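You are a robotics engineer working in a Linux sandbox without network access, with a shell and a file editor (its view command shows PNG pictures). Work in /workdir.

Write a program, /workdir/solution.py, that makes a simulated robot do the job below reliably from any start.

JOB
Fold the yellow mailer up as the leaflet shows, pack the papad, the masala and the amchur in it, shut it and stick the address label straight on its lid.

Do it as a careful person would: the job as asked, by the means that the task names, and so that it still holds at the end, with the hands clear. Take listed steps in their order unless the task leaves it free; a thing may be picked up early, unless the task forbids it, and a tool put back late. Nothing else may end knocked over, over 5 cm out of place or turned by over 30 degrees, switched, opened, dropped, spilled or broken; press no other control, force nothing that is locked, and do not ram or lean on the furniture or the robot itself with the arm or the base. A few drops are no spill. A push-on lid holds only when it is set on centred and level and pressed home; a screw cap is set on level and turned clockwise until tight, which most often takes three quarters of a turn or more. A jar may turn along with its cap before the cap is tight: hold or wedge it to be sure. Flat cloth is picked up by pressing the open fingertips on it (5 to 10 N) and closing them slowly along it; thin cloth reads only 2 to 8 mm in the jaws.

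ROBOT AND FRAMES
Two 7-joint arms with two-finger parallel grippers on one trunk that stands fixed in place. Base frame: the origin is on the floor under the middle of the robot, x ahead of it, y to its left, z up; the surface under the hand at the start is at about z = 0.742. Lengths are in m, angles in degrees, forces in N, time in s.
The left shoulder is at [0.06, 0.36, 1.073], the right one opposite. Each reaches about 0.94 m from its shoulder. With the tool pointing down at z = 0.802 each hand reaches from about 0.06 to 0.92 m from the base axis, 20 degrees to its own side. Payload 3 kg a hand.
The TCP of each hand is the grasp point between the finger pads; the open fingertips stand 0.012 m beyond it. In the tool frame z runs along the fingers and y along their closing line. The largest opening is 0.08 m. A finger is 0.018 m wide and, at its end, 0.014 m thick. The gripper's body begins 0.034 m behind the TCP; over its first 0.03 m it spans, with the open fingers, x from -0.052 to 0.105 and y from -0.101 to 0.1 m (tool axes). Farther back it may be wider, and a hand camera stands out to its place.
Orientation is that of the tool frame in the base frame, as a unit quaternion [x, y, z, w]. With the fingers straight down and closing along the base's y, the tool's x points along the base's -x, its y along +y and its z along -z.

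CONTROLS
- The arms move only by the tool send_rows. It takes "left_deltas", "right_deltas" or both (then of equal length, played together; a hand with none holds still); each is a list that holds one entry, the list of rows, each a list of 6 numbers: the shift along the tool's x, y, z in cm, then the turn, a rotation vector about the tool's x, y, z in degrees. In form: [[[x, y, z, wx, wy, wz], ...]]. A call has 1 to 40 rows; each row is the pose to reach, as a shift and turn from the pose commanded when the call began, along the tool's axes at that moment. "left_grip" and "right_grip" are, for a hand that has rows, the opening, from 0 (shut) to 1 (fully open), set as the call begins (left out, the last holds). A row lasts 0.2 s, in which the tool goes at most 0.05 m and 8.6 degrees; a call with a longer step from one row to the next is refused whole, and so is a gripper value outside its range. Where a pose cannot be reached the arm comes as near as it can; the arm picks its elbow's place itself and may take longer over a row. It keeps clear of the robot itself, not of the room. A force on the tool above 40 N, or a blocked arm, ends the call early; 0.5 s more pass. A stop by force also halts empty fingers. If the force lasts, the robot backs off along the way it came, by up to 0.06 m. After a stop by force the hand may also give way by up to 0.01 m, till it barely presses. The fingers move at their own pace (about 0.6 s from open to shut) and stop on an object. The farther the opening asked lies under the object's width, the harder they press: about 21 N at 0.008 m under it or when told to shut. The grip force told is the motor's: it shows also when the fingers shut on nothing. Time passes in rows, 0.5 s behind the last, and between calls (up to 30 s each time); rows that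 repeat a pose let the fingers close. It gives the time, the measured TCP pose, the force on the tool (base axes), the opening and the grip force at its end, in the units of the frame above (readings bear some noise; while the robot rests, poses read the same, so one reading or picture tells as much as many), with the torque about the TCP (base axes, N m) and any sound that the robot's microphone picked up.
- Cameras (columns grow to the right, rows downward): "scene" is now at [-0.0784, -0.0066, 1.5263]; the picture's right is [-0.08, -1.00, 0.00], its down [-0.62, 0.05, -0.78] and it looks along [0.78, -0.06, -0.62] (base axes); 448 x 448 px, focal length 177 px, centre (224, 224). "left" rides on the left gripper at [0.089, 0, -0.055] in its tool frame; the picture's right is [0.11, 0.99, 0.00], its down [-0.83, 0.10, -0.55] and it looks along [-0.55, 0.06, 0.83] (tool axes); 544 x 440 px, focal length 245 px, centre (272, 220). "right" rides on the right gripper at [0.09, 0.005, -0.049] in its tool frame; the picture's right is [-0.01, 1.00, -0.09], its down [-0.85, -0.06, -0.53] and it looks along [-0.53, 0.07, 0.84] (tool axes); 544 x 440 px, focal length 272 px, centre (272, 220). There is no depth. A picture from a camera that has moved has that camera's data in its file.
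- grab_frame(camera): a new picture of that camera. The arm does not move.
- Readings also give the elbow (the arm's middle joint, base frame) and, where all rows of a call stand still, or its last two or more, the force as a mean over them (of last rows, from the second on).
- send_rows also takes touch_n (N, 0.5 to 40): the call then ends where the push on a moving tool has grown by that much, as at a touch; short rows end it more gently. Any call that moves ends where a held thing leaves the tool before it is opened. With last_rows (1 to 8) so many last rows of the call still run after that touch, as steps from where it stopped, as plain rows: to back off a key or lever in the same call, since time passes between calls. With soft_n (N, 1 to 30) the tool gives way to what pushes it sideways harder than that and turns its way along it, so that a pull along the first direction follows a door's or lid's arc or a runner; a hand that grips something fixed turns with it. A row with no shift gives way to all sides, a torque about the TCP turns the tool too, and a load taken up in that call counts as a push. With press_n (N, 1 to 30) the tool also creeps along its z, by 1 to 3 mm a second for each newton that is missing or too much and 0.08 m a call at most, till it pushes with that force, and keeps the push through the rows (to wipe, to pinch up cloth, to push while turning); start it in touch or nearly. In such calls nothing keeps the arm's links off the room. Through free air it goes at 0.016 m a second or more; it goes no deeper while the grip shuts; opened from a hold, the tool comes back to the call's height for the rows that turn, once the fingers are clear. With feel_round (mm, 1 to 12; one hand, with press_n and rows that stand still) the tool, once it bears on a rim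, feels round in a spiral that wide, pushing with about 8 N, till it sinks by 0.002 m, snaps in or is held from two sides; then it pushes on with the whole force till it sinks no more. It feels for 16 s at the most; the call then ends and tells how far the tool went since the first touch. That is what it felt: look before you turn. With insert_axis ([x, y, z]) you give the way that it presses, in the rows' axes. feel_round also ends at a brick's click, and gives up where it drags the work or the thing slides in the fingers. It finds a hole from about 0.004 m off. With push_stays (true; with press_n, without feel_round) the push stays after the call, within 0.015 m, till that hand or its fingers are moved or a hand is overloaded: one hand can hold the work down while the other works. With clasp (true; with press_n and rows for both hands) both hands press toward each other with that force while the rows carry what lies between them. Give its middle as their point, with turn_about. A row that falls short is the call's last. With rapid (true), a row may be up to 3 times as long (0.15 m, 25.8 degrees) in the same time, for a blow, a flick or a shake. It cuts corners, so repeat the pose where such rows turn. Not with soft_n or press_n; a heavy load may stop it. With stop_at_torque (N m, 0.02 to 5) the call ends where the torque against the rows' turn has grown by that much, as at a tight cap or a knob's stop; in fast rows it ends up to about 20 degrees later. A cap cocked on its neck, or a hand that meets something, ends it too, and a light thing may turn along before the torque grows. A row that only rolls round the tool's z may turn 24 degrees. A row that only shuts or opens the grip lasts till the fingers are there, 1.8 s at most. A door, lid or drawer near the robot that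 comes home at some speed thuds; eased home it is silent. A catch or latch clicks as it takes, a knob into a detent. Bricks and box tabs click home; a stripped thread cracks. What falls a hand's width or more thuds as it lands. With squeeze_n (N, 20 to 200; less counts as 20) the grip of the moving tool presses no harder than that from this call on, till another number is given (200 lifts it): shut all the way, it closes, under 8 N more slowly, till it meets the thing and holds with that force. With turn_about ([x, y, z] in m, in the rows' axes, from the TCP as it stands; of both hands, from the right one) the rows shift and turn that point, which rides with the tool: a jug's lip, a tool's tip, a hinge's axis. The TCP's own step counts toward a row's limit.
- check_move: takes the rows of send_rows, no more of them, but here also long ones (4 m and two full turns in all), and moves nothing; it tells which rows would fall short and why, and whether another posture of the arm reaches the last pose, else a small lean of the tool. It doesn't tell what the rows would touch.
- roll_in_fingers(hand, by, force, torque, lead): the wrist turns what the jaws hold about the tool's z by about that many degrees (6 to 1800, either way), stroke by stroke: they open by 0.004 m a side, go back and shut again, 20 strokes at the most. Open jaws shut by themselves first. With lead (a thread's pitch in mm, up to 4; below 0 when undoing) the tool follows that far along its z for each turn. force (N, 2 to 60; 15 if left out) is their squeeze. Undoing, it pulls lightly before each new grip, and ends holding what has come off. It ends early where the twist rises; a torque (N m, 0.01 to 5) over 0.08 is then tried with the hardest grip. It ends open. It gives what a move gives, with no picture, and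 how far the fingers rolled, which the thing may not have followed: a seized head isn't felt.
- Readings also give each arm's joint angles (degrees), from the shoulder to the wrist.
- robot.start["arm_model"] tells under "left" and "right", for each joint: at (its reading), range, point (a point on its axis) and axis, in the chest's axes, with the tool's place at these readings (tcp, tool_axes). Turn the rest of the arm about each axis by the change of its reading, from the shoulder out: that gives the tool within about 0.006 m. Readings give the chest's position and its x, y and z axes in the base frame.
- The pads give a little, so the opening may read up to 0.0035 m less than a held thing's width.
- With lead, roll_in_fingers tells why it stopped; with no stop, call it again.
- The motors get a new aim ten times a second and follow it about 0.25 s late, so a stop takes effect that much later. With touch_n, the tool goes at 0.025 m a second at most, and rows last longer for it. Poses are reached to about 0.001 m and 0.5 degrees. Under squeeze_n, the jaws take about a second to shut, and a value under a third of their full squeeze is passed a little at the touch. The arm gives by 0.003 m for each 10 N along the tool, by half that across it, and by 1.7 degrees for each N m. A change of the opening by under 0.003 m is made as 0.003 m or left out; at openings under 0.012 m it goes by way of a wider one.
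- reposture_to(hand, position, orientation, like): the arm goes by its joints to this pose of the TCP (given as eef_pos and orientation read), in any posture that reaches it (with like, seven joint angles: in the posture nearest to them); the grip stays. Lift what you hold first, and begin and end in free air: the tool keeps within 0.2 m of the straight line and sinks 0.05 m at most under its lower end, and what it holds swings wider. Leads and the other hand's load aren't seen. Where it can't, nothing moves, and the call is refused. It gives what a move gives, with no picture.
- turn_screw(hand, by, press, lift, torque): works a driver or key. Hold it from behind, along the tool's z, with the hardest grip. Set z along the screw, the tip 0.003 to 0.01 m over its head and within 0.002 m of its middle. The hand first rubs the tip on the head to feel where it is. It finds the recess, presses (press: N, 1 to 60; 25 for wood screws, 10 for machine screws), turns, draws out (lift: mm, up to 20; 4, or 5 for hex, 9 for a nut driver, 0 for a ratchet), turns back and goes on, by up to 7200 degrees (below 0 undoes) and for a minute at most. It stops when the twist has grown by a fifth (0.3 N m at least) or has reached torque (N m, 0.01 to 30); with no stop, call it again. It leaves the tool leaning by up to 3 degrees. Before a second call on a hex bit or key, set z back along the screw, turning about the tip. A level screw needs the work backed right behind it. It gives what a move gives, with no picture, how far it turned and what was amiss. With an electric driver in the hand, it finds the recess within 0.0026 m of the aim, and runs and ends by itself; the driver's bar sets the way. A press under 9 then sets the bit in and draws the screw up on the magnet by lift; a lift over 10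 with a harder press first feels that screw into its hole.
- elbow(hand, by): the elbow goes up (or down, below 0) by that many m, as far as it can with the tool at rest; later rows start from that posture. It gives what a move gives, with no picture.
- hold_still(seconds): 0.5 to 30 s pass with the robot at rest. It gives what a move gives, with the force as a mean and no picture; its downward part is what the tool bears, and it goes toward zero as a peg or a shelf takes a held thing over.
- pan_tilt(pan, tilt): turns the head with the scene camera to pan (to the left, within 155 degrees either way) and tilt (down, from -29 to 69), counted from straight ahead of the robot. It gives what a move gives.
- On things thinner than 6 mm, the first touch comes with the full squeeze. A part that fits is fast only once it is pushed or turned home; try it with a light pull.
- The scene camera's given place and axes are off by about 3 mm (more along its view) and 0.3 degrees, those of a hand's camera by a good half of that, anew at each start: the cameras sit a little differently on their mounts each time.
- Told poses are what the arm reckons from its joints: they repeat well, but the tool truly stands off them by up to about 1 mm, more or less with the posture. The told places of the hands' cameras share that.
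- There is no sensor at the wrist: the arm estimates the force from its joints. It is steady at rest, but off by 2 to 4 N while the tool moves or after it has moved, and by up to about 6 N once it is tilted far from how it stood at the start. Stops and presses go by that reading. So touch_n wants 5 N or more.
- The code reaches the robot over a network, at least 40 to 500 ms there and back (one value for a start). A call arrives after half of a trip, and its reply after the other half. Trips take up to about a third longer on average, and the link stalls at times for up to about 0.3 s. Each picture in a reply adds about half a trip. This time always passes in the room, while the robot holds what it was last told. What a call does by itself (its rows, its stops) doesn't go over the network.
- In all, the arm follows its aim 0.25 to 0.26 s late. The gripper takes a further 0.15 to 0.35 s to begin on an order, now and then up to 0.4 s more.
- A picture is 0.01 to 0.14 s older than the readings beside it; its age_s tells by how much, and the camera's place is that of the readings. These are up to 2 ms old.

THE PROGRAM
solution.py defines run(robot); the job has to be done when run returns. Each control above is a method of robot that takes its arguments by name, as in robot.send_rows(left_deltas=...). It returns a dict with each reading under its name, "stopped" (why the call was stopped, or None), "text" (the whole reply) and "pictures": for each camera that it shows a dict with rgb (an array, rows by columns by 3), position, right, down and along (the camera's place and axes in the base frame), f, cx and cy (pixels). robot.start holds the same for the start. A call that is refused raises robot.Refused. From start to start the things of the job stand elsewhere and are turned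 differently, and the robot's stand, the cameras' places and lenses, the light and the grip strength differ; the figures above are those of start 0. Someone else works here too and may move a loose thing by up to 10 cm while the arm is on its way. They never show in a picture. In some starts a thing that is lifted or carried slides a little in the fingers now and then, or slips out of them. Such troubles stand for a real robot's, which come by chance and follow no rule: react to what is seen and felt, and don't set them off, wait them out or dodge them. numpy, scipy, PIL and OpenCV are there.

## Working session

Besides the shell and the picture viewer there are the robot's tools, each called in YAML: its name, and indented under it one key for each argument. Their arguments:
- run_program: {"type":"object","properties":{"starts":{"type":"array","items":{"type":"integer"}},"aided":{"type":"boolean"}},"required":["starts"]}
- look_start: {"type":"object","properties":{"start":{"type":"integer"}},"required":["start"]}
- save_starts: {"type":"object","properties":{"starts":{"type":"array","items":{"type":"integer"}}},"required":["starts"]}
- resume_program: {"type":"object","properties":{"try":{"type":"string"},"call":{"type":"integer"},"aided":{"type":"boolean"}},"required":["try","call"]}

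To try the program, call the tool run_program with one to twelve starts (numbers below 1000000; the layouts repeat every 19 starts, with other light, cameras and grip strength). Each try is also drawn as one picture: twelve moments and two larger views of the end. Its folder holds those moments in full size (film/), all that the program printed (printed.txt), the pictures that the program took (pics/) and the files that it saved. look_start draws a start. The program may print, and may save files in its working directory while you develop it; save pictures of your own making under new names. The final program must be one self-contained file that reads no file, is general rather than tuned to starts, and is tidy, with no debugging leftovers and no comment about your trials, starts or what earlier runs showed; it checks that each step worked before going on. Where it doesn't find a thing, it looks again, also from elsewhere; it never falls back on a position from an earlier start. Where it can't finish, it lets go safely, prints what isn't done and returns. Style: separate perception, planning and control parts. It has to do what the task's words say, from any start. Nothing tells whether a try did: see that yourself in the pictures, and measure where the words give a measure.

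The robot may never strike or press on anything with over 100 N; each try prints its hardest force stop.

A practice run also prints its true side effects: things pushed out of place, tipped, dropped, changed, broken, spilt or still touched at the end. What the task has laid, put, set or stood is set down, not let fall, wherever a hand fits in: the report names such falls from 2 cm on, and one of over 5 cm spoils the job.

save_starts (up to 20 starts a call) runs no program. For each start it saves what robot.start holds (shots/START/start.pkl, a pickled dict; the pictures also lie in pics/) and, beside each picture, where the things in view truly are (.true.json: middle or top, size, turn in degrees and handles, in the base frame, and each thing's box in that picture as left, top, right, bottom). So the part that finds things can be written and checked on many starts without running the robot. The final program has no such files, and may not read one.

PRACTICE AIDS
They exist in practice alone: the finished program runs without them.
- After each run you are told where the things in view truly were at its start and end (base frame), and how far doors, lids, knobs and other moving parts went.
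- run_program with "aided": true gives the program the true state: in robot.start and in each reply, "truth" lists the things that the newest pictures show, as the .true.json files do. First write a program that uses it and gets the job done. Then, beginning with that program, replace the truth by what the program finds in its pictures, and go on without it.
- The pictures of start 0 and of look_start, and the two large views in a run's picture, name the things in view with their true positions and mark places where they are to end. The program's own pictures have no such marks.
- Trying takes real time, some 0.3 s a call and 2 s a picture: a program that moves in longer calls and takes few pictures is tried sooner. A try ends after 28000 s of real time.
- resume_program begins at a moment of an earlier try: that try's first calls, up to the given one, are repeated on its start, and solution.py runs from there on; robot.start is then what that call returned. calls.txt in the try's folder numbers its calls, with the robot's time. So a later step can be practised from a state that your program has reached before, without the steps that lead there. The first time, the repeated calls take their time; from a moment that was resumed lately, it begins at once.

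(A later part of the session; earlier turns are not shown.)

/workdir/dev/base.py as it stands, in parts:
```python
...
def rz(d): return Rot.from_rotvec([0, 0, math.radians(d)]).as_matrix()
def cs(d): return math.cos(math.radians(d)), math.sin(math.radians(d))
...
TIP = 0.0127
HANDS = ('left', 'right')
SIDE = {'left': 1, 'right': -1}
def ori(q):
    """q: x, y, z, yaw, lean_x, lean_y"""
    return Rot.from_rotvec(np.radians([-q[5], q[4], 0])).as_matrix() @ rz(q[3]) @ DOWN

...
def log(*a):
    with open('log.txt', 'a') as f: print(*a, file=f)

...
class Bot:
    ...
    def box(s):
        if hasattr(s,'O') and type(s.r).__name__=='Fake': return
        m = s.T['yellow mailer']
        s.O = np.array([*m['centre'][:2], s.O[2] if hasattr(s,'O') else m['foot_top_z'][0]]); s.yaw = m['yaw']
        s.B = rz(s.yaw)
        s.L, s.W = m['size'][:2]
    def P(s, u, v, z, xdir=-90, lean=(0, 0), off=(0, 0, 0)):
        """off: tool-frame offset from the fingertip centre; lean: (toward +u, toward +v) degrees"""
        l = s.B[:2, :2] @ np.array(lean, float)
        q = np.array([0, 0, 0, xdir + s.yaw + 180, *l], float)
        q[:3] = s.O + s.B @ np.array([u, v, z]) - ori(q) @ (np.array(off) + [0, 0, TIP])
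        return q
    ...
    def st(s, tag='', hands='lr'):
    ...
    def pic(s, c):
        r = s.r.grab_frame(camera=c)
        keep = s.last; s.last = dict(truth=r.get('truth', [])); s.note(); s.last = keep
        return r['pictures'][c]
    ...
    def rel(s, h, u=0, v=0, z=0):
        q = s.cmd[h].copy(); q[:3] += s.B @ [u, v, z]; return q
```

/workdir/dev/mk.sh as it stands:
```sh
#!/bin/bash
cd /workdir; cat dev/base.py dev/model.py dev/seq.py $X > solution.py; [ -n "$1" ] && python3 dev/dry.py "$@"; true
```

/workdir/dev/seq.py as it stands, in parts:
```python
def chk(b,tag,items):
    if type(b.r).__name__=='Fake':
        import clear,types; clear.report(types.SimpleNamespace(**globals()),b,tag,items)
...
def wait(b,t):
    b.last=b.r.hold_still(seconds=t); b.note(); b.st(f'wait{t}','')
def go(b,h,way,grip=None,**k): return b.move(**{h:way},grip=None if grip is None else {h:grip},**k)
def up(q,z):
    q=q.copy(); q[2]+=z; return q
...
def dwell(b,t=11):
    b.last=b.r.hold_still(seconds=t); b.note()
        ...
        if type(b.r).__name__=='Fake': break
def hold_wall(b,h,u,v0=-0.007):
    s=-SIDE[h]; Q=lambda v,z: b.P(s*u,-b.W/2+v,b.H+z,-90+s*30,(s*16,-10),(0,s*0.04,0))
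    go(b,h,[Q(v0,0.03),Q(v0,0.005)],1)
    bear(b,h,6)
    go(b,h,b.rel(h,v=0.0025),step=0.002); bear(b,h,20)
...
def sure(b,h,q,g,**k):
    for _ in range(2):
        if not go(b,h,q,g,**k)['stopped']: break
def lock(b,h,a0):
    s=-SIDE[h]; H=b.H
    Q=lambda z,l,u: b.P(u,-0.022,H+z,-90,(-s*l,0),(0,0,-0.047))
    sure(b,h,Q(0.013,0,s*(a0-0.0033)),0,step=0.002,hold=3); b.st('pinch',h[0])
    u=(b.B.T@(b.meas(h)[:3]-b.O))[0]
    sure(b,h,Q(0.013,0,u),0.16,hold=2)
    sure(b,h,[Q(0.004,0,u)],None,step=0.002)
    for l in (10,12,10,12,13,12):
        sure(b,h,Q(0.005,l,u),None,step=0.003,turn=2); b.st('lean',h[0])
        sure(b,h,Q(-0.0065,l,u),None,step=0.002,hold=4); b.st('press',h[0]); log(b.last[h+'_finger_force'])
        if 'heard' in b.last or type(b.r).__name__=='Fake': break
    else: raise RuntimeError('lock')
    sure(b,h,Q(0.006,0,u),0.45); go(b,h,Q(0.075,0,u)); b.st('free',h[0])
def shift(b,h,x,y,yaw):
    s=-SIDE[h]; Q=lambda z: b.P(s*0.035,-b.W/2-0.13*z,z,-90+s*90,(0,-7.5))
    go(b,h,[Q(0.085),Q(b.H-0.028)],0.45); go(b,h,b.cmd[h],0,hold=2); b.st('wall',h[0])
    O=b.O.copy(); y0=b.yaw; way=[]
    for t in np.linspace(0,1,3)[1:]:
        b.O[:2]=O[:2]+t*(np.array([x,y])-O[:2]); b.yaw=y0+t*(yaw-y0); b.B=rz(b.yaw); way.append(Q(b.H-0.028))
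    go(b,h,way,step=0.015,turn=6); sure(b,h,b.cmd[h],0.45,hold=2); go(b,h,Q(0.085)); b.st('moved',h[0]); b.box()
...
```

View /workdir/runs/051_start3/film.png

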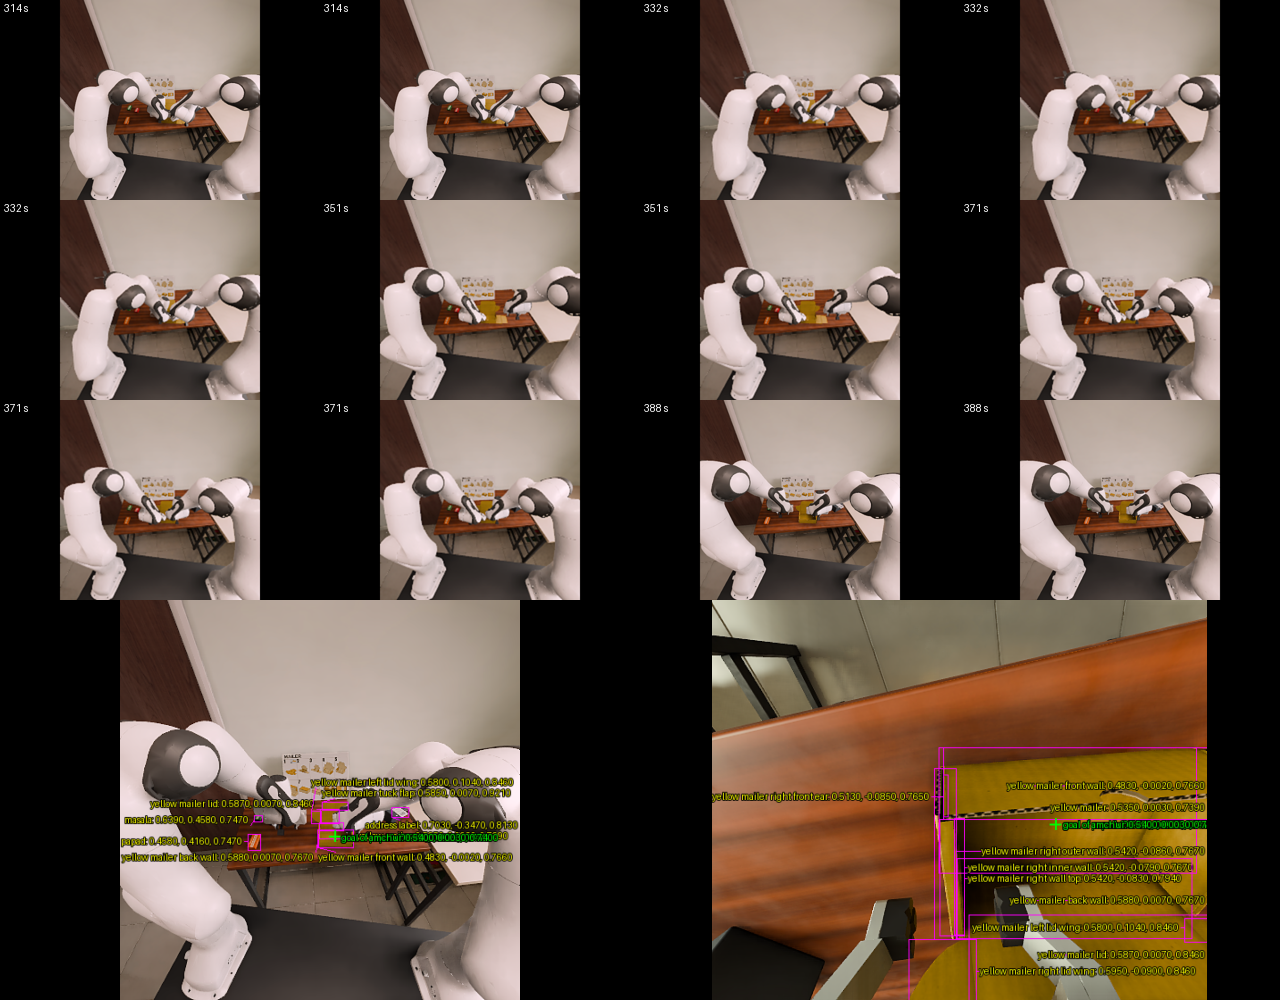

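```bash
cd /workdir && tail -3 runs/051_start3/calls.txt && python3 - <<'EOF'
s=open('dev/seq.py').read(); x=open('dev/x.py').read()
new=x[:x.index('def run')]
s=s[:s.index('def lock')]+new+s[s.index('def shift'):]
open('dev/seq.py','w').write(s)
EOF
cat dev/dry.py dev/clear.py; cat shots/3/pics/000_scene.true.json | head -c 1500; ls runs/004*/pics
```

```text
142 387.1 s send_rows
143 387.4 s grab_frame
144 387.8 s grab_frame
"""dry run: python3 dev/dry.py START [raw.jsonl index]"""
import sys, pickle, json, os, numpy as np, importlib.util
sys.path.insert(0,'/workdir/dev')
from scipy.spatial.transform import Rotation as Rot
import kin
class Fake:
    class Refused(Exception): pass
    def __init__(s, n, raw=None):
        s.start = pickle.load(open(f'/workdir/shots/{n}/start.pkl','rb'))
        s.start['truth'] = json.load(open(f'/workdir/shots/{n}/pics/000_scene.true.json'))['things']
        if raw: s.start.update(raw)
        s.j = {h: np.array(s.start[h+'_joint angles']) for h in ('left','right')}
        s.p = {h: (np.array(s.start[h+'_eef_pos']), Rot.from_quat(s.start[h+'_orientation']).as_matrix()) for h in s.j}
        s.w = {h: s.start[h+'_gripper_width'] for h in s.j}; s.n = 0; s.t = 0
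    def reply(s):
        r = dict(stopped=None, text='', truth=s.start['truth'], time=s.t)
        for h in s.j:
            r.update({h+'_eef_pos': list(s.p[h][0]), h+'_orientation': list(Rot.from_matrix(s.p[h][1]).as_quat()), h+'_force':[0,0,0], h+'_ft_torque':[0,0,0], h+'_gripper_width': s.w[h], h+'_finger_force': 0, h+'_joint angles': list(s.j[h])})
        return r
    def hold_still(s, seconds): s.t += seconds; return s.reply()
    def grab_frame(s, camera): return dict(pictures=s.start['pictures'], truth=s.start['truth'])
    def send_rows(s, **a):
        s.n += 1
        hs = [h for h in s.j if h+'_deltas' in a]; p0 = dict(s.p); best=(9,''); bad=set(); near={}
        for h in hs: s.w[h] = a.get(h+'_grip', s.w[h]/0.08)*0.08
        N=len(a[hs[0]+'_deltas'][0]); s.t += N*0.2+0.8
        for i in range(N):
            for h in hs:
                row = np.array(a[h+'_deltas'][0][i]); p,R = p0[h]
                s.p[h] = (p+R@row[:3]/100, R@Rot.from_rotvec(np.radians(row[3:])).as_matrix())
                j, e = kin.ik(h, s.j[h], *s.p[h], it=30)
                if e>0.002: bad.add(h+' unreachable')
                else: s.j[h]=j
                rg=np.array(kin.AM[h]['range']); m=np.minimum(s.j[h]-rg[:,0],rg[:,1]-s.j[h])
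                if m.min()<6: bad.add(f'{h} j{m.argmin()+1}')
            if hasattr(getattr(s,'bot',None),'H') and (i%2==0 or i==N-1):
                import clear,types; m=types.SimpleNamespace(**s.env); b=s.bot
                for h in hs:
                    for k,d in clear.dist(m,b,m.to_q(*s.p[h],0),s.w[h],b.A).items():
                        if d<0.004 and (k[0][0]!='f' or k[1] in ('lid','flap','wing+','wing-','back')) and d<near.get((h[0],)+k,(1,))[0]: near[(h[0],)+k]=(d,i)
            if i%3==0 or i==N-1:
                d = kin.pairs(kin.parts('left',s.j['left'],s.w['left']), kin.parts('right',s.j['right'],s.w['right']))
                k=min(d,key=d.get); best=min(best,(d[k],f'{k} row {i}/{N}'))
        if os.environ.get('J') and s.n%int(os.environ['J'])==0: print(s.n,*[(s.j[h].round().astype(int).tolist(),round(kin.fk(h,s.j[h])[2][3][2],2)) for h in s.j])
        bad|={f"{'/'.join(k)} {d*1000:.0f}@{i};" for k,(d,i) in near.items()}
        if best[0]<0.018 or bad:
            f=sys._getframe(2)
            while f.f_code.co_name in ('go','move'): f=f.f_back
            print(f'call {s.n} {f.f_code.co_name}+{f.f_lineno-f.f_code.co_firstlineno}: {best[0]*1000:.0f} {best[1]}', *bad)
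        return s.reply()
if __name__=='__main__':
    raw=None
    if len(sys.argv)>2:
        rs=[json.loads(l) for l in open(sys.argv[2]+'/raw.jsonl')]; raw=rs[int(sys.argv[3])]
    spec=importlib.util.spec_from_file_location('sol','/workdir/solution.py'); m=importlib.util.module_from_spec(spec); spec.loader.exec_module(m)
    os.makedirs('/workdir/tmp/dry',exist_ok=True); os.chdir('/workdir/tmp/dry'); os.system('rm -f log.txt raw.jsonl')
    r=Fake(int(sys.argv[1]),raw); m.run(r); print('time',round(r.t), 'calls', r.n)
"""distance of hand parts to the mailer's panels (dry runs only)"""
import numpy as np, cv2, kin
def dist(m,b,q,w,angles):
    R=m.ori(q); out={}
    parts=dict(kin.HANDP); f=kin.fingers(w); parts['f+']=(f[:len(f)//2],0); parts['f-']=(f[len(f)//2:],0)
    skip={k for k,a in angles.items() if a is None}
    for k,v in m.flat_panels(b.L,b.W,b.H).items():
        if v[0] in skip: skip.add(k)
    for name,(poly,n) in m.folded_panels(b.L,b.W,b.H,{k:a or 0 for k,a in angles.items()}).items():
        if name in skip: continue
        e1=m.unit(poly[1]-poly[0]); E=np.array([e1,np.cross(n,e1),n]); P2=((poly-poly[0])@E.T)[:,:2]
        for k,(v,r) in parts.items():
            X=(((v@R.T+q[:3])-b.O)@b.B-poly[0])@E.T
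            A=P2[None]; D=np.roll(P2,-1,0)[None]-A; Y=X[:,None,:2]-A
            t=np.clip((Y*D).sum(2)/(D*D).sum(2),0,1); de=np.linalg.norm(Y-t[...,None]*D,axis=2).min(1)
            cr=D[...,0]*Y[...,1]-D[...,1]*Y[...,0]; de[(cr>=0).all(1)|(cr<=0).all(1)]=0
            out[k,name]=np.hypot(de,X[:,2]).min()-r-0.0015
    for k,(v,r) in parts.items(): out[k,'table']=(v@R.T+q[:3])[:,2].min()-r-b.O[2]
    return out
def report(m,b,tag,items,lim=0.008):
    best={}
    for i,(q,w,a) in enumerate(items):
        for k,d in dist(m,b,q,w,a).items():
            if d<best.get(k,(lim,))[0]: best[k]=(d,i)
    print(tag,len(items),'; '.join(f'{k[0]}/{k[1]} {d*1000:.0f}@{i}' for k,(d,i) in best.items()))
{"time_s": 0.0, "things": [{"name": "yellow mailer", "centre": [0.543, 0.049, 0.739], "size": [0.177, 0.106, 0.003], "yaw": -89.0, "tilt": 0, "foot_top_z": [0.737, 0.74], "box": [211, 254, 250, 275]}, {"name": "papad", "centre": [0.458, 0.416, 0.747], "size": [0.083, 0.039, 0.019], "yaw": 4.0, "tilt": 0, "foot_top_z": [0.737, 0.756], "box": [143, 262, 157, 280]}, {"name": "yellow mailer inside", "top": [0.547, 0.049, 0.74], "size": [0.132, 0.079], "yaw": -89.0}, {"name": "masala", "centre": [0.639, 0.458, 0.747], "size": [0.07, 0.037, 0.019], "yaw": 0.0, "tilt": 0, "foot_top_z": [0.737, 0.757], "box": [150, 236, 162, 248]}, {"name": "amchur", "centre": [0.612, 0.359, 0.747], "size": [0.062, 0.041, 0.02], "yaw": 178.0, "tilt": 0, "foot_top_z": [0.737, 0.757], "box": [166, 241, 178, 253]}, {"name": "address label", "centre": [0.703, -0.347, 0.813], "size": [0.05, 0.075, 0.0], "yaw": -51.0, "tilt": 0, "foot_top_z": [0.812, 0.813], "box": [304, 231, 323, 243]}, {"name": "yellow mailer right inner wall", "centre": [0.546, -0.129, 0.739], "handles": [[0.546, -0.148, 0.739]], "moves": "turns",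 "axis": [-1.0, -0.02, 0.0], "pivot": [0.546, -0.102, 0.739], "now": -0.0, "shut_open": [90.0, 0.0], "box": [262, 258, 275, 276]}, {"name": "yellow mailer right wall top", "centre": [0.546, -0.098, 0.739], "moves": "turns", "axis": [-1.0, -0.02, 0.0], "pivot": [0.545, -0.095, 0.739], "now": -0.0, "shut_open": [90.0, 0.0]}, {"name": "yellow mailer right outer wall", "centre": [0.545, -0.067, 0.7000_left.json
000_left.png
000_right.json
000_right.png
000_scene.json
000_scene.png
002_right.json
002_right.png
005_right.json
005_right.png
007_right.json
007_right.png
009_right.json
009_right.png
012_right.json
012_right.png
014_right.json
014_right.png
016_right.json
016_right.png
019_right.json
019_right.png
021_right.json
021_right.png
024_right.json
024_right.png
026_right.json
026_right.png
029_right.json
029_right.png
031_right.json
031_right.png
034_right.json
034_right.png
036_left.json
036_left.png
039_left.json
039_left.png
041_left.json
041_left.png
044_left.json
044_left.png
046_left.json
046_left.png
```

```bash
cd /workdir && cat dev/mont.py; python3 dev/mont.py tmp/a.png 5 0.45 1 $(ls runs/004*/pics/*.png | grep -v 000_); cat dev/kin.py
```

```text
import sys, cv2, numpy as np, glob, os
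# usage: mont.py out cols scale rot files...
out, cols, scale, rot = sys.argv[1], int(sys.argv[2]), float(sys.argv[3]), int(sys.argv[4])
ims=[]
for f in sys.argv[5:]:
    im=cv2.imread(f)
    if rot and 'scene' not in f and 'film' not in f: im=cv2.rotate(im,cv2.ROTATE_180)
    im=cv2.resize(im,None,fx=scale,fy=scale,interpolation=cv2.INTER_CUBIC if scale>1 else cv2.INTER_AREA)
    cv2.putText(im,os.path.basename(f)[:-4],(3,14),0,0.5,(0,255,0),1)
    ims.append(im)
H=max(i.shape[0] for i in ims);W=max(i.shape[1] for i in ims)
rows=(len(ims)+cols-1)//cols
M=np.zeros((rows*H,cols*W,3),np.uint8)
for k,i in enumerate(ims): M[k//cols*H:k//cols*H+i.shape[0],k%cols*W:k%cols*W+i.shape[1]]=i
cv2.imwrite(out,M)
import pickle, numpy as np, math
from scipy.spatial.transform import Rotation as Rot
from base import ori, to_q, rz, TIP
AM = pickle.load(open('/workdir/shots/0/start.pkl','rb'))['arm_model']
def rod(a,t):
    K=np.array([[0,-a[2],a[1]],[a[2],0,-a[0]],[-a[1],a[0],0]]); return np.eye(3)+math.sin(t)*K+(1-math.cos(t))*K@K
def fk(h,j):
    m=AM[h]; R=np.eye(3); t=np.array([0,0,1.0731]); pts=[];axs=[]
    for i in range(7):
        p=np.array(m['point'][i]);a=np.array(m['axis'][i]);a/=np.linalg.norm(a)
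        pts.append(R@p+t);axs.append(R@a)
        Ri=rod(a,math.radians(j[i]-m['at'][i])); t=t+R@(p-Ri@p); R=R@Ri
    return R@np.array(m['tcp'])+t, R@np.array(m['tool_axes']).T, np.array(pts), np.array(axs)
def ik(h,j,p,R,it=12,w=np.ones(7),j0=None,k=0):
    j=np.array(j,float); rg=np.array(AM[h]['range'])
    for _ in range(it):
        P,Q,pts,axs=fk(h,j)
        e=np.r_[p-P,Rot.from_matrix(R@Q.T).as_rotvec()]
        if np.abs(e).max()<2e-4: break
        J=np.vstack([np.cross(axs,P-pts).T,axs.T])*w
        Ji=J.T@np.linalg.inv(J@J.T+1e-4*np.eye(6))
        d=w*(Ji@e)
        if k: d+=(np.eye(7)-Ji@J)@np.radians(j0-j)*k
        j=np.clip(j+np.degrees(d)*min(1,0.3/np.abs(d).max()),rg[:,0],rg[:,1])
    return j, np.abs(e).max()

def grid(lo,hi,s=0.01):
    g=np.stack(np.meshgrid(*[np.linspace(a,b,max(1,int(math.ceil((b-a)/s))+1)) for a,b in zip(lo,hi)],indexing='ij'),-1).reshape(-1,3)
    on=(np.isclose(g,lo)|np.isclose(g,hi)).any(1); return g[on]
def seg(a,b,n=8): return np.linspace(a,b,n)
HANDP={'body':(grid([-0.012,-0.090,-0.10],[0.012,0.090,-0.044]),0.010),
 'belly':(grid([-0.012,-0.075,-0.085],[0.012,0.075,-0.075]),0.014),
 'box':(grid([-0.052,-0.017,-0.082],[-0.03,0.017,-0.044]),0.0),
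 'cam':(np.array([[0.094,0,-0.063]]),0.02),
 'brk':(seg([0.03,0,-0.09],[0.09,0,-0.065]),0.007),
 'l7':(seg([0,0,-0.13],[0,0,-0.2]),0.045),
 'pilot':(seg([0,0,-0.135],[-0.035,-0.035,-0.128]),0.022)}
def fingers(w):
    o=[]
    for s in (1,-1):
        f=np.vstack([grid([-0.009,0,-0.005],[0.009,0.014,0.0127],0.005),grid([-0.01,0.012,-0.034],[0.01,0.026,-0.02],0.005),grid([-0.0095,0.012,-0.013],[0.0095,0.02,-0.012],0.005)])
        f[:,1]=(f[:,1]+w/2)*s; o.append(f)
    return np.vstack(o)
def parts(h,j,w=None):
    p,R,pts,axs=fk(h,j)
    o={k:(v@R.T+p,r) for k,(v,r) in HANDP.items()}
    top=p-R[:,2]*0.207
    o['l6']=(np.vstack([seg(top-R[:,2]*0.01,pts[5])]),0.05)
    f=axs[4]*np.sign(axs[4]@(pts[5]-pts[3]))
    o['l5']=(seg(pts[5]-f*0.36,pts[5]-f*0.22),0.055)
    for nm,sg in (('l5a',SG[h]),):
        o[nm]=(np.vstack([seg(pts[5]+sg*axs[5]*0.075-f*0.0,pts[5]+sg*axs[5]*0.06-f*0.2)]),0.035)
        o[nm+'h']=(seg(pts[5],pts[5]+sg*axs[5]*0.075),0.052)
    o['l5m']=(seg(pts[5]-f*0.22,pts[5]),0.052)
    if w is not None: o['fing']=(fingers(w)@R.T+p,0)
    return o
SG={'left':-1,'right':-1}
from scipy.spatial.distance import cdist
def pairs(A,B): return {(a,b):cdist(A[a][0],B[b][0]).min()-A[a][1]-B[b][1] for a in A for b in B}
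```

View /workdir/tmp/a.png

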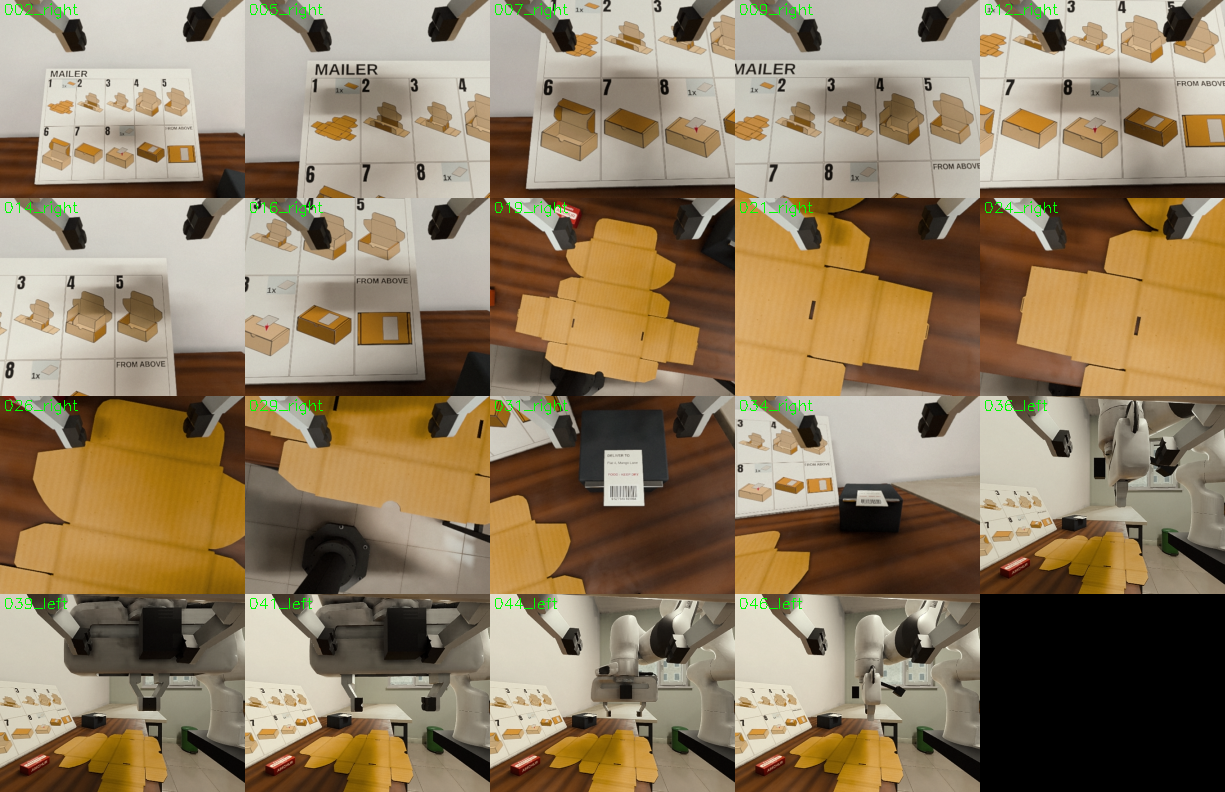

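```bash
cd /workdir && cat >> dev/seq.py <<'EOF'
def fake(b): return type(b.r).__name__=='Fake'
def pick(b,h,t):
    c=np.array(t['centre']); az=math.degrees(math.atan2(c[1]-0.36*SIDE[h],c[0]-0.06))-20*SIDE[h]
    yaw=az+(t['yaw']-az+90)%180-90; d=np.array(cs(yaw))
    def Q(z):
        q=np.array([0,0,0,yaw,*(-6*d)]); q[:3]=np.r_[c[:2]-0.008*d,b.O[2]+z]-ori(q)[:,2]*TIP; return q
    z=t['size'][2]-0.0105
    go(b,h,[Q(0.16),Q(0.04),Q(z)],(t['size'][1]+0.024)/0.08)
    go(b,h,Q(z),0,hold=1,squeeze_n=20); b.st('grip',h[0])
    go(b,h,Q(0.13)); return z
def pack(b,h):
    for name,s in (('papad',1),('masala',-1),('amchur',0)):
        t=b.T[name]; l,w,hh=t['size']; z=pick(b,h,t); b.box()
        Q=lambda u,z,v=-0.0045: b.P(u,v,z,-90,(0,-6)); u=s*(b.L/2-0.039-w/2)
        z=max(z+0.0045,b.H-0.04,0.026*(s==0))
        go(b,h,[Q(u,b.H+0.05,-0.02),Q(u,b.H+0.02),Q(u,z)]); b.st('down',h[0])
        sure(b,h,Q(u,z),(w+0.006)/0.08,hold=1); go(b,h,Q(u,0.036))
        if s:
            e=s*(b.L/2-0.016-w/2); Q=lambda u,z: b.P(u-s*0.004,0,z,-90,(0,-4))
            go(b,h,Q(u,0.032),0); go(b,h,[Q(u,hh+0.006),Q(u,hh+0.001)],step=0.002); b.st('top',h[0])
            go(b,h,Q(e,hh+0.001),step=0.004); b.st('slid',h[0])
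        go(b,h,b.rel(h,v=-0.01,z=0.09)); t=b.T[name]; log(name,(b.B.T@(t['centre']-b.O)*1000).round(),t['yaw']-b.yaw,t['tilt'])
    go(b,h,b.P(-0.2,-0.03,0.12),1,squeeze_n=200)
def wing(b,h):
    s=-SIDE[h]; r=b.H-0.009-0.008; n='wing'+'-+'[s>0]
    def E(a,gap=0):
        c,sn=cs(a); p=np.array([s*(b.L/2-0.011+r*c+(0.0015+gap)*sn),b.W/2-0.002-r*sn+(0.0015+gap)*c,b.H+0.052])
        return b.P(*p,-90,(s*35,-np.interp(a,(30,90),(0,8))),(0.008*np.clip((90-a)/10,-1,1),s*0.054,0))
    q=E(0,0.012); q2=q.copy(); q2[:3]+=b.B@[s*0.035,0,0]
    go(b,h,[q2,q],1); b.A[n]=None
    for p in ((0,8,16,24,32),(40,50,60,70,80,90),(100,110,120,130,138)):
        chk(b,'wing',[(E(a),0.08,{**b.A,n:a}) for a in p])
        go(b,h,[E(a) for a in p]); b.st(f'wing{p[-1]}',h[0])
    dwell(b,9)
    go(b,h,[E(a) for a in range(126,65,-12)]); b.st('rel',''); b.A[n]=82
    go(b,h,b.rel(h,u=s*0.05))
def flap(b,h):
    s=-SIDE[h]; lid=b.W-0.0033; fl=b.H-0.0055; u=s*0.04
    def F(la,th,dz=0):
        c,sn=cs(la); knee=np.array([b.W/2-lid*sn,b.H+0.0015+lid*c]); c,sn=cs(la+th); d=np.array([-sn,c]); n=np.array([c,sn])
        l=np.interp(la+th,(95,170),(0,28)); r,y=(fl,0.005) if la+th<=90 else (fl-0.019,-0.014)
        p=knee+r*d+0.0015*n
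        return b.P(u,p[0],p[1]+dz,-90+90*s,(0,-l),(0,s*y,0))
    def way(*pts):
        out=[x for p,q in zip(pts,pts[1:]) for x in np.linspace(p,q,int(math.ceil((abs(q[0]-p[0])*2.5+abs(q[1]-p[1]))/9))+1)[1:]]
        chk(b,'flap',[(F(*x),0,{**b.A,'lid':x[0],'flap':x[1]}) for x in out]); o=HANDS[h=='left']
        chk(b,'holder',[(b.cmd[o],0.08,{**b.A,'lid':x[0],'flap':x[1]}) for x in out])
        go(b,h,[F(*x) for x in out]); b.st(str(pts[-1]),h[0])
    q=F(2,0,0.03); q2=q.copy(); q2[:3]+=b.B@[s*0.14,0,0]
    go(b,h,[q2,q,F(2,0,0.005)],0); b.A['lid']=None
    go(b,h,F(2,0,-0.002),step=0.002); b.st('on',h[0])
    way((2,0,-0.002),(14,4,-0.002)); way((14,4,-0.002),(15,25,-0.002)); way((15,25,-0.002),(16,45,-0.001)); way((16,45,-0.001),(18,72,0))
    way((18,72,0),(20,116,0)); way((20,116,0),(45,116,0)); way((45,116,0),(60,116,0)); way((60,116,0),(67,110,0))
    dwell(b,4); b.st('dw',h[0])
    go(b,h,[b.rel(h,v=-0.015,z=0.004),b.P(u,-b.W/2-0.02,b.H+0.06,-90+90*s),b.P(u,-b.W/2+0.025,b.H+0.055,-90+90*s)]); b.st('over',h[0])
    for z in (0.02,0.008,0.002,-0.002):
        go(b,h,b.P(u,-b.W/2+0.018,b.H+z,-90+90*s),step=0.004); b.st('shut',h[0])
    go(b,h,up(b.cmd[h],0.08)); b.st('up'); wait(b,10)
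EOF
cat > dev/x.py <<'EOF'
def run(robot):
    b = Bot(robot); b.box(); b.H=0.056; b.O[2]=0.7377; P=b.P
    b.A.update(front=90,back=90,lid=2); b.A.update({k+n:90 for k in ('outer','top','inner','front ear','back ear') for n in '+-'})
    go(b,'right',P(0.26,-0.02,0.12))
    pack(b,'left')
    b.box(); hold_wall(b,'left',0.035,-0.003); b.box(); wing(b,'right')
    go(b,'left',[up(b.cmd['left'],0.03),P(-0.24,-0.03,0.1)]); go(b,'right',P(0.2,-0.08,0.1))
    b.box(); hold_wall(b,'right',0.035,-0.003); b.box(); wing(b,'left')
    go(b,'right',[up(b.cmd['right'],0.03),P(0.24,-0.03,0.1)]); go(b,'left',P(-0.2,-0.08,0.1))
    b.box(); hold_wall(b,'left',b.L/2-0.02,-0.007); b.box(); flap(b,'right')
    go(b,'left',[up(b.cmd['left'],0.03),P(-0.2,-0.03,0.1)]); b.pic('left'); b.pic('right')
EOF
X=dev/x.py J=6 dev/mk.sh 3 runs/051_start3 36
```

```text
call 5 pack+5: 30 ('body', 'body') row 15/23 l/body/top+ 2@22; l/body/outer+ 2@22; l/body/inner+ 2@22;
6 ([39, 38, 0, 115, -11, 23, 54], np.float64(1.27)) ([30, 11, -17, 140, 6, 30, 3], np.float64(1.37))
call 6 sure+2: 49 ('body', 'body') row 0/2 l/body/top+ 2@0; l/body/inner+ 2@0; l/body/outer+ 2@0;
call 8 pack+9: 43 ('body', 'body') row 0/1 l/box/lid 2@0; l/pilot/flap 0@0;
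call 9 pack+9: 44 ('body', 'body') row 0/7 l/box/lid 2@0; l/pilot/lid 1@6; l/pilot/flap 0@0;
call 10 pack+10: 34 ('body', 'body') row 5/6 l/pilot/lid 1@2; l/box/lid 3@2; l/pilot/flap 1@2; l/pilot/wing+ 3@4;
call 11 pack+11: 11 ('body', 'body') row 3/6 l/box/lid 3@0; l/pilot/flap 3@0;
12 ([-6, 36, -3, 123, 9, 16, -17], np.float64(1.28)) ([30, 11, -17, 140, 6, 30, 3], np.float64(1.37))
call 12 pick+6: 23 ('body', 'body') row 0/25 l/body/flap -5@6; l/box/flap -1@2; l/belly/flap -4@4; l/f-/wing- 1@6;
call 15 pack+5: 91 ('body', 'body') row 18/23 l/body/top- 2@22; l/body/outer- 2@22; l/body/inner- 2@22;
call 16 sure+2: 101 ('body', 'body') row 0/2 l/body/top- 2@0; l/body/outer- 2@0; l/body/inner- 2@0;
18 ([34, 32, 1, 122, -8, 22, 47], np.float64(1.3)) ([30, 11, -17, 140, 6, 30, 3], np.float64(1.37))
call 18 pack+9: 92 ('body', 'body') row 0/1 l/box/lid 2@0; l/pilot/flap 0@0;
call 19 pack+9: 92 ('body', 'body') row 0/7 l/box/lid 2@0; l/pilot/lid 1@6; l/pilot/flap 0@0;
call 20 pack+10: 99 ('body', 'body') row 0/6 l/pilot/lid 1@2; l/box/lid 3@2; l/pilot/flap 1@2;
call 21 pack+11: 110 ('body', 'body') row 3/6 l/pilot/flap 1@0; l/box/lid 3@0;
call 22 pick+6: 120 ('body', 'body') row 0/21 l/body/flap 3@4;
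24 ([6, 15, -5, 133, 3, 26, -4], np.float64(1.36)) ([30, 11, -17, 140, 6, 30, 3], np.float64(1.37))
call 25 pack+5: 60 ('body', 'body') row 15/20 l/box/flap -0@8; l/belly/flap 4@6;
30 ([16, 25, 19, 142, 19, -4, -12], np.float64(1.33)) ([30, 11, -17, 140, 6, 30, 3], np.float64(1.37))
wing 5 f+/wing+ -1@0
wing 6 f+/wing+ -1@0
36 ([16, 27, 19, 141, 19, -5, -12], np.float64(1.32)) ([11, 24, 11, 129, 73, 28, -51], np.float64(1.33))
wing 5 f+/wing+ -1@4
42 ([25, 8, -9, 149, 3, 24, 19], np.float64(1.38)) ([18, 25, 18, 138, 39, 2, -40], np.float64(1.33))
call 42 hold_wall+2: 140 ('body', 'body') row 9/11 r/box/wing+ 3@10;
call 43 bear+4: 141 ('body', 'body') row 0/2 r/box/wing+ 3@1;
call 44 hold_wall+4: 141 ('body', 'body') row 1/2 r/box/wing+ 2@1;
call 45 bear+4: 141 ('body', 'body') row 0/4 r/box/wing+ 1@3;
wing 5 f-/wing- -1@0
wing 6 f-/wing- -1@0
48 ([3, 22, 21, 134, 86, 19, -55], np.float64(1.34)) ([17, 27, 19, 137, 39, 1, -41], np.float64(1.32))
wing 5 f-/wing- -1@4
call 52 run+8: 159 ('body', 'body') row 0/11 r/box/wing+ 2@0;
54 ([8, 23, 25, 146, 27, -5, -22], np.float64(1.33)) ([34, 13, -18, 141, 9, 27, 3], np.float64(1.36))
call 58 flap+13: 115 ('pilot', 'body') row 22/23 r/f+/flap 4@22;
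flap 4 f+/flap -0@3; f-/flap 4@3
holder 4 f-/front -1@0; box/wing- 1@3
60 ([8, 25, 25, 145, 27, -6, -23], np.float64(1.33)) ([37, 16, -4, 116, 1, 48, -63], np.float64(1.36))
flap 3 f+/flap -1@2; f-/flap 3@2
holder 3 f-/front -1@0; box/wing- 2@0
flap 3 f+/flap -1@0; f-/flap 2@2
holder 3 f-/front -1@0; box/wing- 2@0
flap 4 f+/flap -1@0; f-/flap -0@3
holder 4 f-/front -1@0; box/wing- 2@3
flap 6 f+/flap 2@0; f-/flap -0@3
holder 6 f-/front -1@0; box/wing- -0@5
flap 7 f+/flap 8@0; f-/flap -0@0
holder 7 f-/front -1@0; box/wing- -1@4; box/flap 7@2; box/lid 3@6
flap 5 f-/flap -0@2; f-/lid 8@4
holder 5 f-/front -1@0; box/lid 1@0; box/wing- 1@0; body/lid 7@4
66 ([8, 25, 25, 145, 27, -6, -23], np.float64(1.33)) ([82, 31, -47, 140, -44, -8, -7], np.float64(1.31))
call 66 way+4: 15 ('body', 'box') row 4/5
flap 3 f-/lid 7@2; f-/flap -0@0; f+/front 4@2; f-/front 4@2
holder 3 f-/front -1@0; body/lid 5@1; body/flap 7@1; f-/flap 5@2
call 67 way+4: 14 ('body', 'box') row 0/3
call 68 flap+18: 15 ('body', 'box') row 0/11
72 ([8, 25, 25, 145, 27, -6, -23], np.float64(1.33)) ([28, 27, 7, 127, -7, 27, -54], np.float64(1.32))
time 190 calls 74
```

```bash
cd /workdir && python3 - <<'EOF'
import json,glob
for n in range(19):
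    T={}
    for f in glob.glob(f'shots/{n}/pics/*.true.json'):
        for t in json.load(open(f))['things']: T[t['name']]=t
    m=T['yellow mailer']; s=lambda k:'x'.join(str(round(x*1000)) for x in T[k]['size']) if k in T else '?'
    p=lambda k:f"({T[k]['centre'][0]:.2f},{T[k]['centre'][1]:.2f},{T[k]['yaw']:.0f})" if k in T else '?'
    print(n,s('yellow mailer')[:-2],p('yellow mailer'),*[s(k)+p(k) for k in('papad','masala','amchur')],p('address label'))
EOF
```

```text
0 189x105 (0.52,-0.26,-100) 84x40x18(0.60,0.07,90) 70x37x20(0.57,0.17,-62) 57x38x21(0.80,-0.16,-111) (0.69,-0.55,-119)
1 176x109 (0.55,-0.05,-104) 78x37x17(0.54,0.20,65) 75x40x20(0.59,0.31,-50) 55x37x20(0.70,0.27,118) (0.72,-0.36,-104)
2 190x101 (0.56,-0.09,-105) 87x41x17(0.75,0.14,168) 73x39x21(0.52,0.31,95) 59x40x20(0.42,0.20,73) (0.66,-0.45,-117)
3 177x106 (0.54,0.05,-89) 83x39x19(0.46,0.42,4) 70x37x19(0.64,0.46,0) 62x41x20(0.61,0.36,178) (0.70,-0.35,-51)
4 193x108 (0.45,-0.04,-79) 92x43x18(0.58,0.33,-80) 79x42x21(0.66,0.22,-43) 59x39x21(0.48,0.31,34) (0.53,-0.35,-70)
5 195x108 (0.46,-0.14,-114) 88x41x17(0.50,0.19,-143) 70x38x19(0.58,0.15,-70) 63x42x20(0.71,0.03,131) (0.60,-0.50,-63)
6 189x101 (0.46,0.01,-69) 87x41x19(0.34,0.37,-91) 69x37x20(0.56,0.32,120) 56x37x21(0.52,0.47,-163) (0.70,-0.27,-93)
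7 164x113 (0.62,-0.07,-139) 80x38x19(0.83,0.25,-178) 77x41x20(0.53,0.33,-19) 57x38x20(0.62,0.15,-63) (0.81,-0.42,-82)
8 164x108 (0.55,0.03,-74) 85x40x18(0.64,0.24,-68) 70x38x21(0.65,0.40,126) 57x38x21(0.55,0.36,-1) (0.66,-0.32,-44)
9 168x108 (0.45,-0.28,-119) 81x38x17(0.51,0.10,157) 79x42x19(0.53,-0.00,-111) 59x40x21(0.76,-0.08,90) (0.63,-0.64,-130)
10 170x109 (0.45,-0.19,-55) 86x40x17(0.61,0.09,74) 73x39x20(0.52,0.13,-119) 56x38x21(0.67,0.17,61) (0.51,-0.51,-91)
11 174x106 (0.60,-0.26,27) 90x43x19(0.69,0.03,87) 80x43x21(0.82,0.10,-166) 61x41x19(0.78,-0.09,135) (0.63,-0.62,-101)
12 190x102 (0.50,0.00,-89) 83x39x18(0.48,0.26,58) 74x39x21(0.61,0.38,-118) 59x40x21(0.48,0.42,93) (0.69,-0.30,-103)
13 171x105 (0.72,-0.01,64) 91x43x19(0.80,0.34,59) 79x42x21(0.71,0.34,-147) 56x38x20(0.72,0.25,-22) (0.64,-0.28,-111)
14 181x106 (0.52,0.13,-119) 84x40x17(0.53,0.44,-22) 70x37x20(0.69,0.38,148) 57x38x19(0.45,0.40,-7) (0.75,-0.25,-48)
15 185x108 (0.49,-0.24,34) 88x41x17(0.43,0.18,159) 77x41x19(0.62,0.14,-125) 57x38x20(0.61,0.04,-157) (0.51,-0.50,-143)
16 163x112 (0.62,0.01,-120) 83x39x18(0.61,0.41,152) 81x43x19(0.72,0.28,67) 63x42x20(0.56,0.22,109) (0.73,-0.32,-100)
17 183x110 (0.42,-0.30,-85) 84x40x19(0.64,-0.01,-112) 78x42x20(0.55,-0.10,20) 56x37x20(0.56,0.06,-123) (0.41,-0.59,-130)
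18 164x106 (0.60,-0.15,-167) 82x38x17(0.70,0.21,-25) 69x37x19(0.50,0.01,159) 59x39x20(0.59,0.18,114) (0.42,-0.54,-79)
```

```bash
cd /workdir && python3 - <<'EOF'
s=open('dev/seq.py').read()
new='''def pack(b,h):
    names=('papad','masala','amchur'); ws=[b.T[n]['size'][1] for n in names]; hs=[b.T[n]['size'][2]+0.003 for n in names]
    gap=(b.L-0.025-sum(ws))/4; edge=b.L/2-0.0125-gap; reach=b.L/2-0.038
    def rep():
        for n in names:
            t=b.T[n]; m=b.T['yellow mailer']; p=rz(m['yaw']).T@(np.array(t['centre'])-m['centre'])
            if abs(p[0])<0.1: log('  ',n,n in b.fresh,(p*1000).round(),t['yaw']-m['yaw'],t['tilt'])
    for i,name in enumerate(names):
        t=b.T[name]; w=ws[i]; zg=pick(b,h,t); b.box()
        Q=lambda u,z,v=0,l=0,y=0: b.P(u,v-0.0063,z+zg,-90,(l,-6),(0,y,0))
        low=max(0.0045,b.H-0.04-zg); u=(reach-w/2,w/2-reach,edge-ws[0]-gap-w/2)[i]
        if i==2: u=max(u,ws[1]-reach+0.005+w/2)
        go(b,h,[Q(-0.17,b.H+0.05,-0.05),Q(u,b.H+0.04,-0.02),Q(u,b.H+0.012)])
        if i==0: go(b,h,Q(u,low))
        if i==1:
            z=max(low,hs[0]+0.003-zg)
            go(b,h,Q(u,z)); go(b,h,Q(edge-ws[0]-w/2,z),step=0.008); b.st('pushed',h[0]); rep(); go(b,h,[Q(u,z),Q(u,low)])
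        if i==2:
            z=hs[1]-0.005
            go(b,h,Q(u-w/2,z,l=-8,y=w/2)); go(b,h,Q(ws[1]-edge,z,l=-8,y=w/2),step=0.006); b.st('pushed',h[0]); rep()
            u=(ws[1]-ws[0])/2; go(b,h,[Q(u-w/2,z,l=-8,y=w/2),Q(u,max(low,hs[1]+0.002-zg))])
        b.st('down',h[0]); sure(b,h,b.cmd[h],(w+0.005)/0.08,hold=1)
        go(b,h,[Q(u,b.H+0.02),Q(u,b.H+0.05,-0.02)]); b.st('up'); rep(); go(b,h,Q(-0.17,b.H+0.05,-0.05))
    go(b,h,b.P(-0.2,-0.03,0.12),1,squeeze_n=200)
'''
s=s[:s.index('def pack')]+new+s[s.index('def wing'):]
s=s.replace("def hold_wall(b,h,u,v0=-0.007):","def hold_wall(b,h,u,v0=-0.007,back=10):").replace("(s*16,-10),(0,s*0.04,0))","(s*16,-back),(0,s*0.04,0))")
open('dev/seq.py','w').write(s)
x=open('dev/x.py').read()
x=x.replace("0.035,-0.003)","0.035,-0.002,18)").replace("b.L/2-0.02,-0.007)","b.L/2-0.016,-0.004,22)").replace("P(0.26,-0.02,0.12)","P(0.29,-0.02,0.12)")
open('dev/x.py','w').write(x)
EOF
X=dev/x.py dev/mk.sh 3 runs/051_start3 36 | grep -v '^wing\|^flap'
```

```text
call 6 pack+13: 59 ('body', 'body') row 0/5 l/body/outer+ 2@4; l/body/top+ 2@4; l/body/inner+ 2@4;
call 7 sure+2: 72 ('body', 'body') row 0/2 l/body/outer+ 2@0; l/body/inner+ 2@0; l/body/top+ 2@0;
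call 16 pack+16: 96 ('body', 'body') row 0/5 l/body/outer- 3@4; l/body/inner- 2@4; l/body/top- 2@4;
call 17 sure+2: 130 ('body', 'body') row 0/2 l/body/inner- 2@0; l/body/top- 2@0; l/body/outer- 3@0;
call 24 pack+19: 81 ('body', 'body') row 0/4 l/body/top- 2@3; l/body/inner- 3@3; l/body/outer- 3@3;
call 25 pack+19: 102 ('body', 'body') row 0/4 l/body/top- 3@0; l/body/inner- 4@0; l/body/outer- 3@0;
call 26 pack+20: 98 ('body', 'body') row 1/2 l/body/top- 4@0; l/body/outer- 4@0;
call 59 flap+13: 124 ('pilot', 'body') row 22/23 r/f+/flap 4@22;
holder 4 f-/front -1@0
holder 3 f-/front -1@0
holder 3 f-/front -1@0
holder 4 f-/front -1@0
holder 6 f-/front -1@0
holder 7 f-/front -1@0
holder 5 f-/front -1@0; box/lid 6@0
call 67 way+4: 18 ('body', 'box') row 4/5
holder 3 f-/front -1@0; f-/flap 2@2
call 68 way+4: 18 ('body', 'box') row 0/3
call 69 flap+18: 18 ('body', 'box') row 0/11
time 195 calls 75
```

resume_program:
  try: "runs/051_start3"
  call: 144
  aided: true

```text
start 3: the program ran to its end; ended at 606 s after 91 calls; force stops 4, the hardest at 44 N; side effects: none; picture: runs/052_start3/film.png
truly, at the start (base frame, m): yellow mailer middle [0.543, 0.049, 0.739], turned -89.0 degrees; papad middle [0.458, 0.416, 0.747], turned 4.0 degrees; yellow mailer inside top [0.547, 0.049, 0.74], turned -89.0 degrees; masala middle [0.639, 0.458, 0.747], turned 0.0 degrees; amchur middle [0.612, 0.359, 0.747], turned 178.0 degrees; address label middle [0.703, -0.347, 0.813], turned -51.0 degrees; yellow mailer right inner wall middle [0.546, -0.129, 0.739], turned to -0.0 degrees (shut 90.0, open 0.0); yellow mailer right wall top middle [0.546, -0.098, 0.739], turned to -0.0 degrees (shut 90.0, open 0.0); yellow mailer right outer wall middle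 [0.545, -0.067, 0.739], turned to -0.0 degrees (shut 90.0, open 0.0); yellow mailer right back ear middle [0.624, -0.058, 0.739], turned to 0.0 degrees (shut 90.0, open 0.0); yellow mailer right front ear middle [0.466, -0.06, 0.739], turned to -0.0 degrees (shut 90.0, open 0.0); yellow mailer right lid wing middle [0.705, -0.046, 0.739], turned to 0.0 degrees (shut 90.0, open 0.0); yellow mailer back wall middle [0.624, 0.05, 0.739], turned to -0.0 degrees (shut 90.0, open 0.0); yellow mailer front wall middle [0.463, 0.048, 0.739], turned to 0.0 degrees (shut 90.0, open 0.0); yellow mailer lid middle [0.703, 0.052, 0.739], turned to -0.0 degrees (shut 90.0, open 0.0); label feeder middle [0.738, -0.319, 0.775], turned -51.0 degrees
truly, at the end (base frame, m): yellow mailer middle [0.564, 0.008, 0.739], turned -78.0 degrees; papad middle [0.566, -0.037, 0.75], turned 10.0 degrees; yellow mailer inside top [0.568, 0.009, 0.74], turned -78.0 degrees; masala middle [0.551, 0.054, 0.75], turned 9.0 degrees; amchur middle [0.56, 0.008, 0.75], turned -171.0 degrees; address label middle [0.703, -0.347, 0.813], turned -51.0 degrees; yellow mailer tuck flap middle [0.567, 0.008, 0.903], turned to 51.6 degrees (shut 90.0, open 0.0); yellow mailer right lid wing middle [0.6, -0.067, 0.839], turned to 81.5 degrees (shut 90.0, open 0.0); yellow mailer lid middle [0.603, 0.016, 0.844], turned to 16.2 degrees (shut 90.0, open 0.0); yellow mailer left lid wing middle [0.568, 0.09, 0.839], turned to 82.7 degrees (shut 90.0, open 0.0); yellow mailer left wall top middle [0.547, 0.091, 0.795], turned to 83.4 degrees (shut 90.0, open 0.0); yellow mailer left outer wall middle [0.546, 0.095, 0.767], turned to 89.5 degrees (shut 90.0, open 0.0); yellow mailer right wall top middle [0.582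, -0.076, 0.794], turned to 93.3 degrees (shut 90.0, open 0.0); yellow mailer left inner wall middle [0.548, 0.088, 0.768], turned to 95.8 degrees (shut 90.0, open 0.0); yellow mailer front wall middle [0.513, -0.003, 0.766], turned to 90.7 degrees (shut 90.0, open 0.0); yellow mailer right inner wall middle [0.581, -0.072, 0.767], turned to 86.0 degrees (shut 90.0, open 0.0)
truly, parts that move: yellow mailer right inner wall turns from 90 (shut) to 0 (open) degrees: -0 at the start, -0 to 132 on the way, 86 at the end; yellow mailer right wall top turns from 90 (shut) to 0 (open) degrees: -0 at the start, -0.2 to 94.9 on the way, 93.3 at the end; yellow mailer right outer wall turns from 90 (shut) to 0 (open) degrees: -0 at the start, -0 to 90.5 on the way, 89.5 at the end; yellow mailer right back ear turns from 90 (shut) to 0 (open) degrees: 0 at the start, 0 to 90.1 on the way, 89.5 at the end; yellow mailer right front ear turns from 90 (shut) to 0 (open) degrees: -0 at the start, -0 to 90.2 on the way, 89.5 at the end; yellow mailer right lid wing turns from 90 (shut) to 0 (open) degrees: 0 at the start, 0 to 139.2 on the way, 81.5 at the end; yellow mailer back wall turns from 90 (shut) to 0 (open) degrees: -0 at the start, -0 to 91.4 on the way, 89.7 at the end; yellow mailer front wall turns from 90 (shut) to 0 (open) degrees: 0 at the start, 0 to 91.4 on the way, 90.7 at the end
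```

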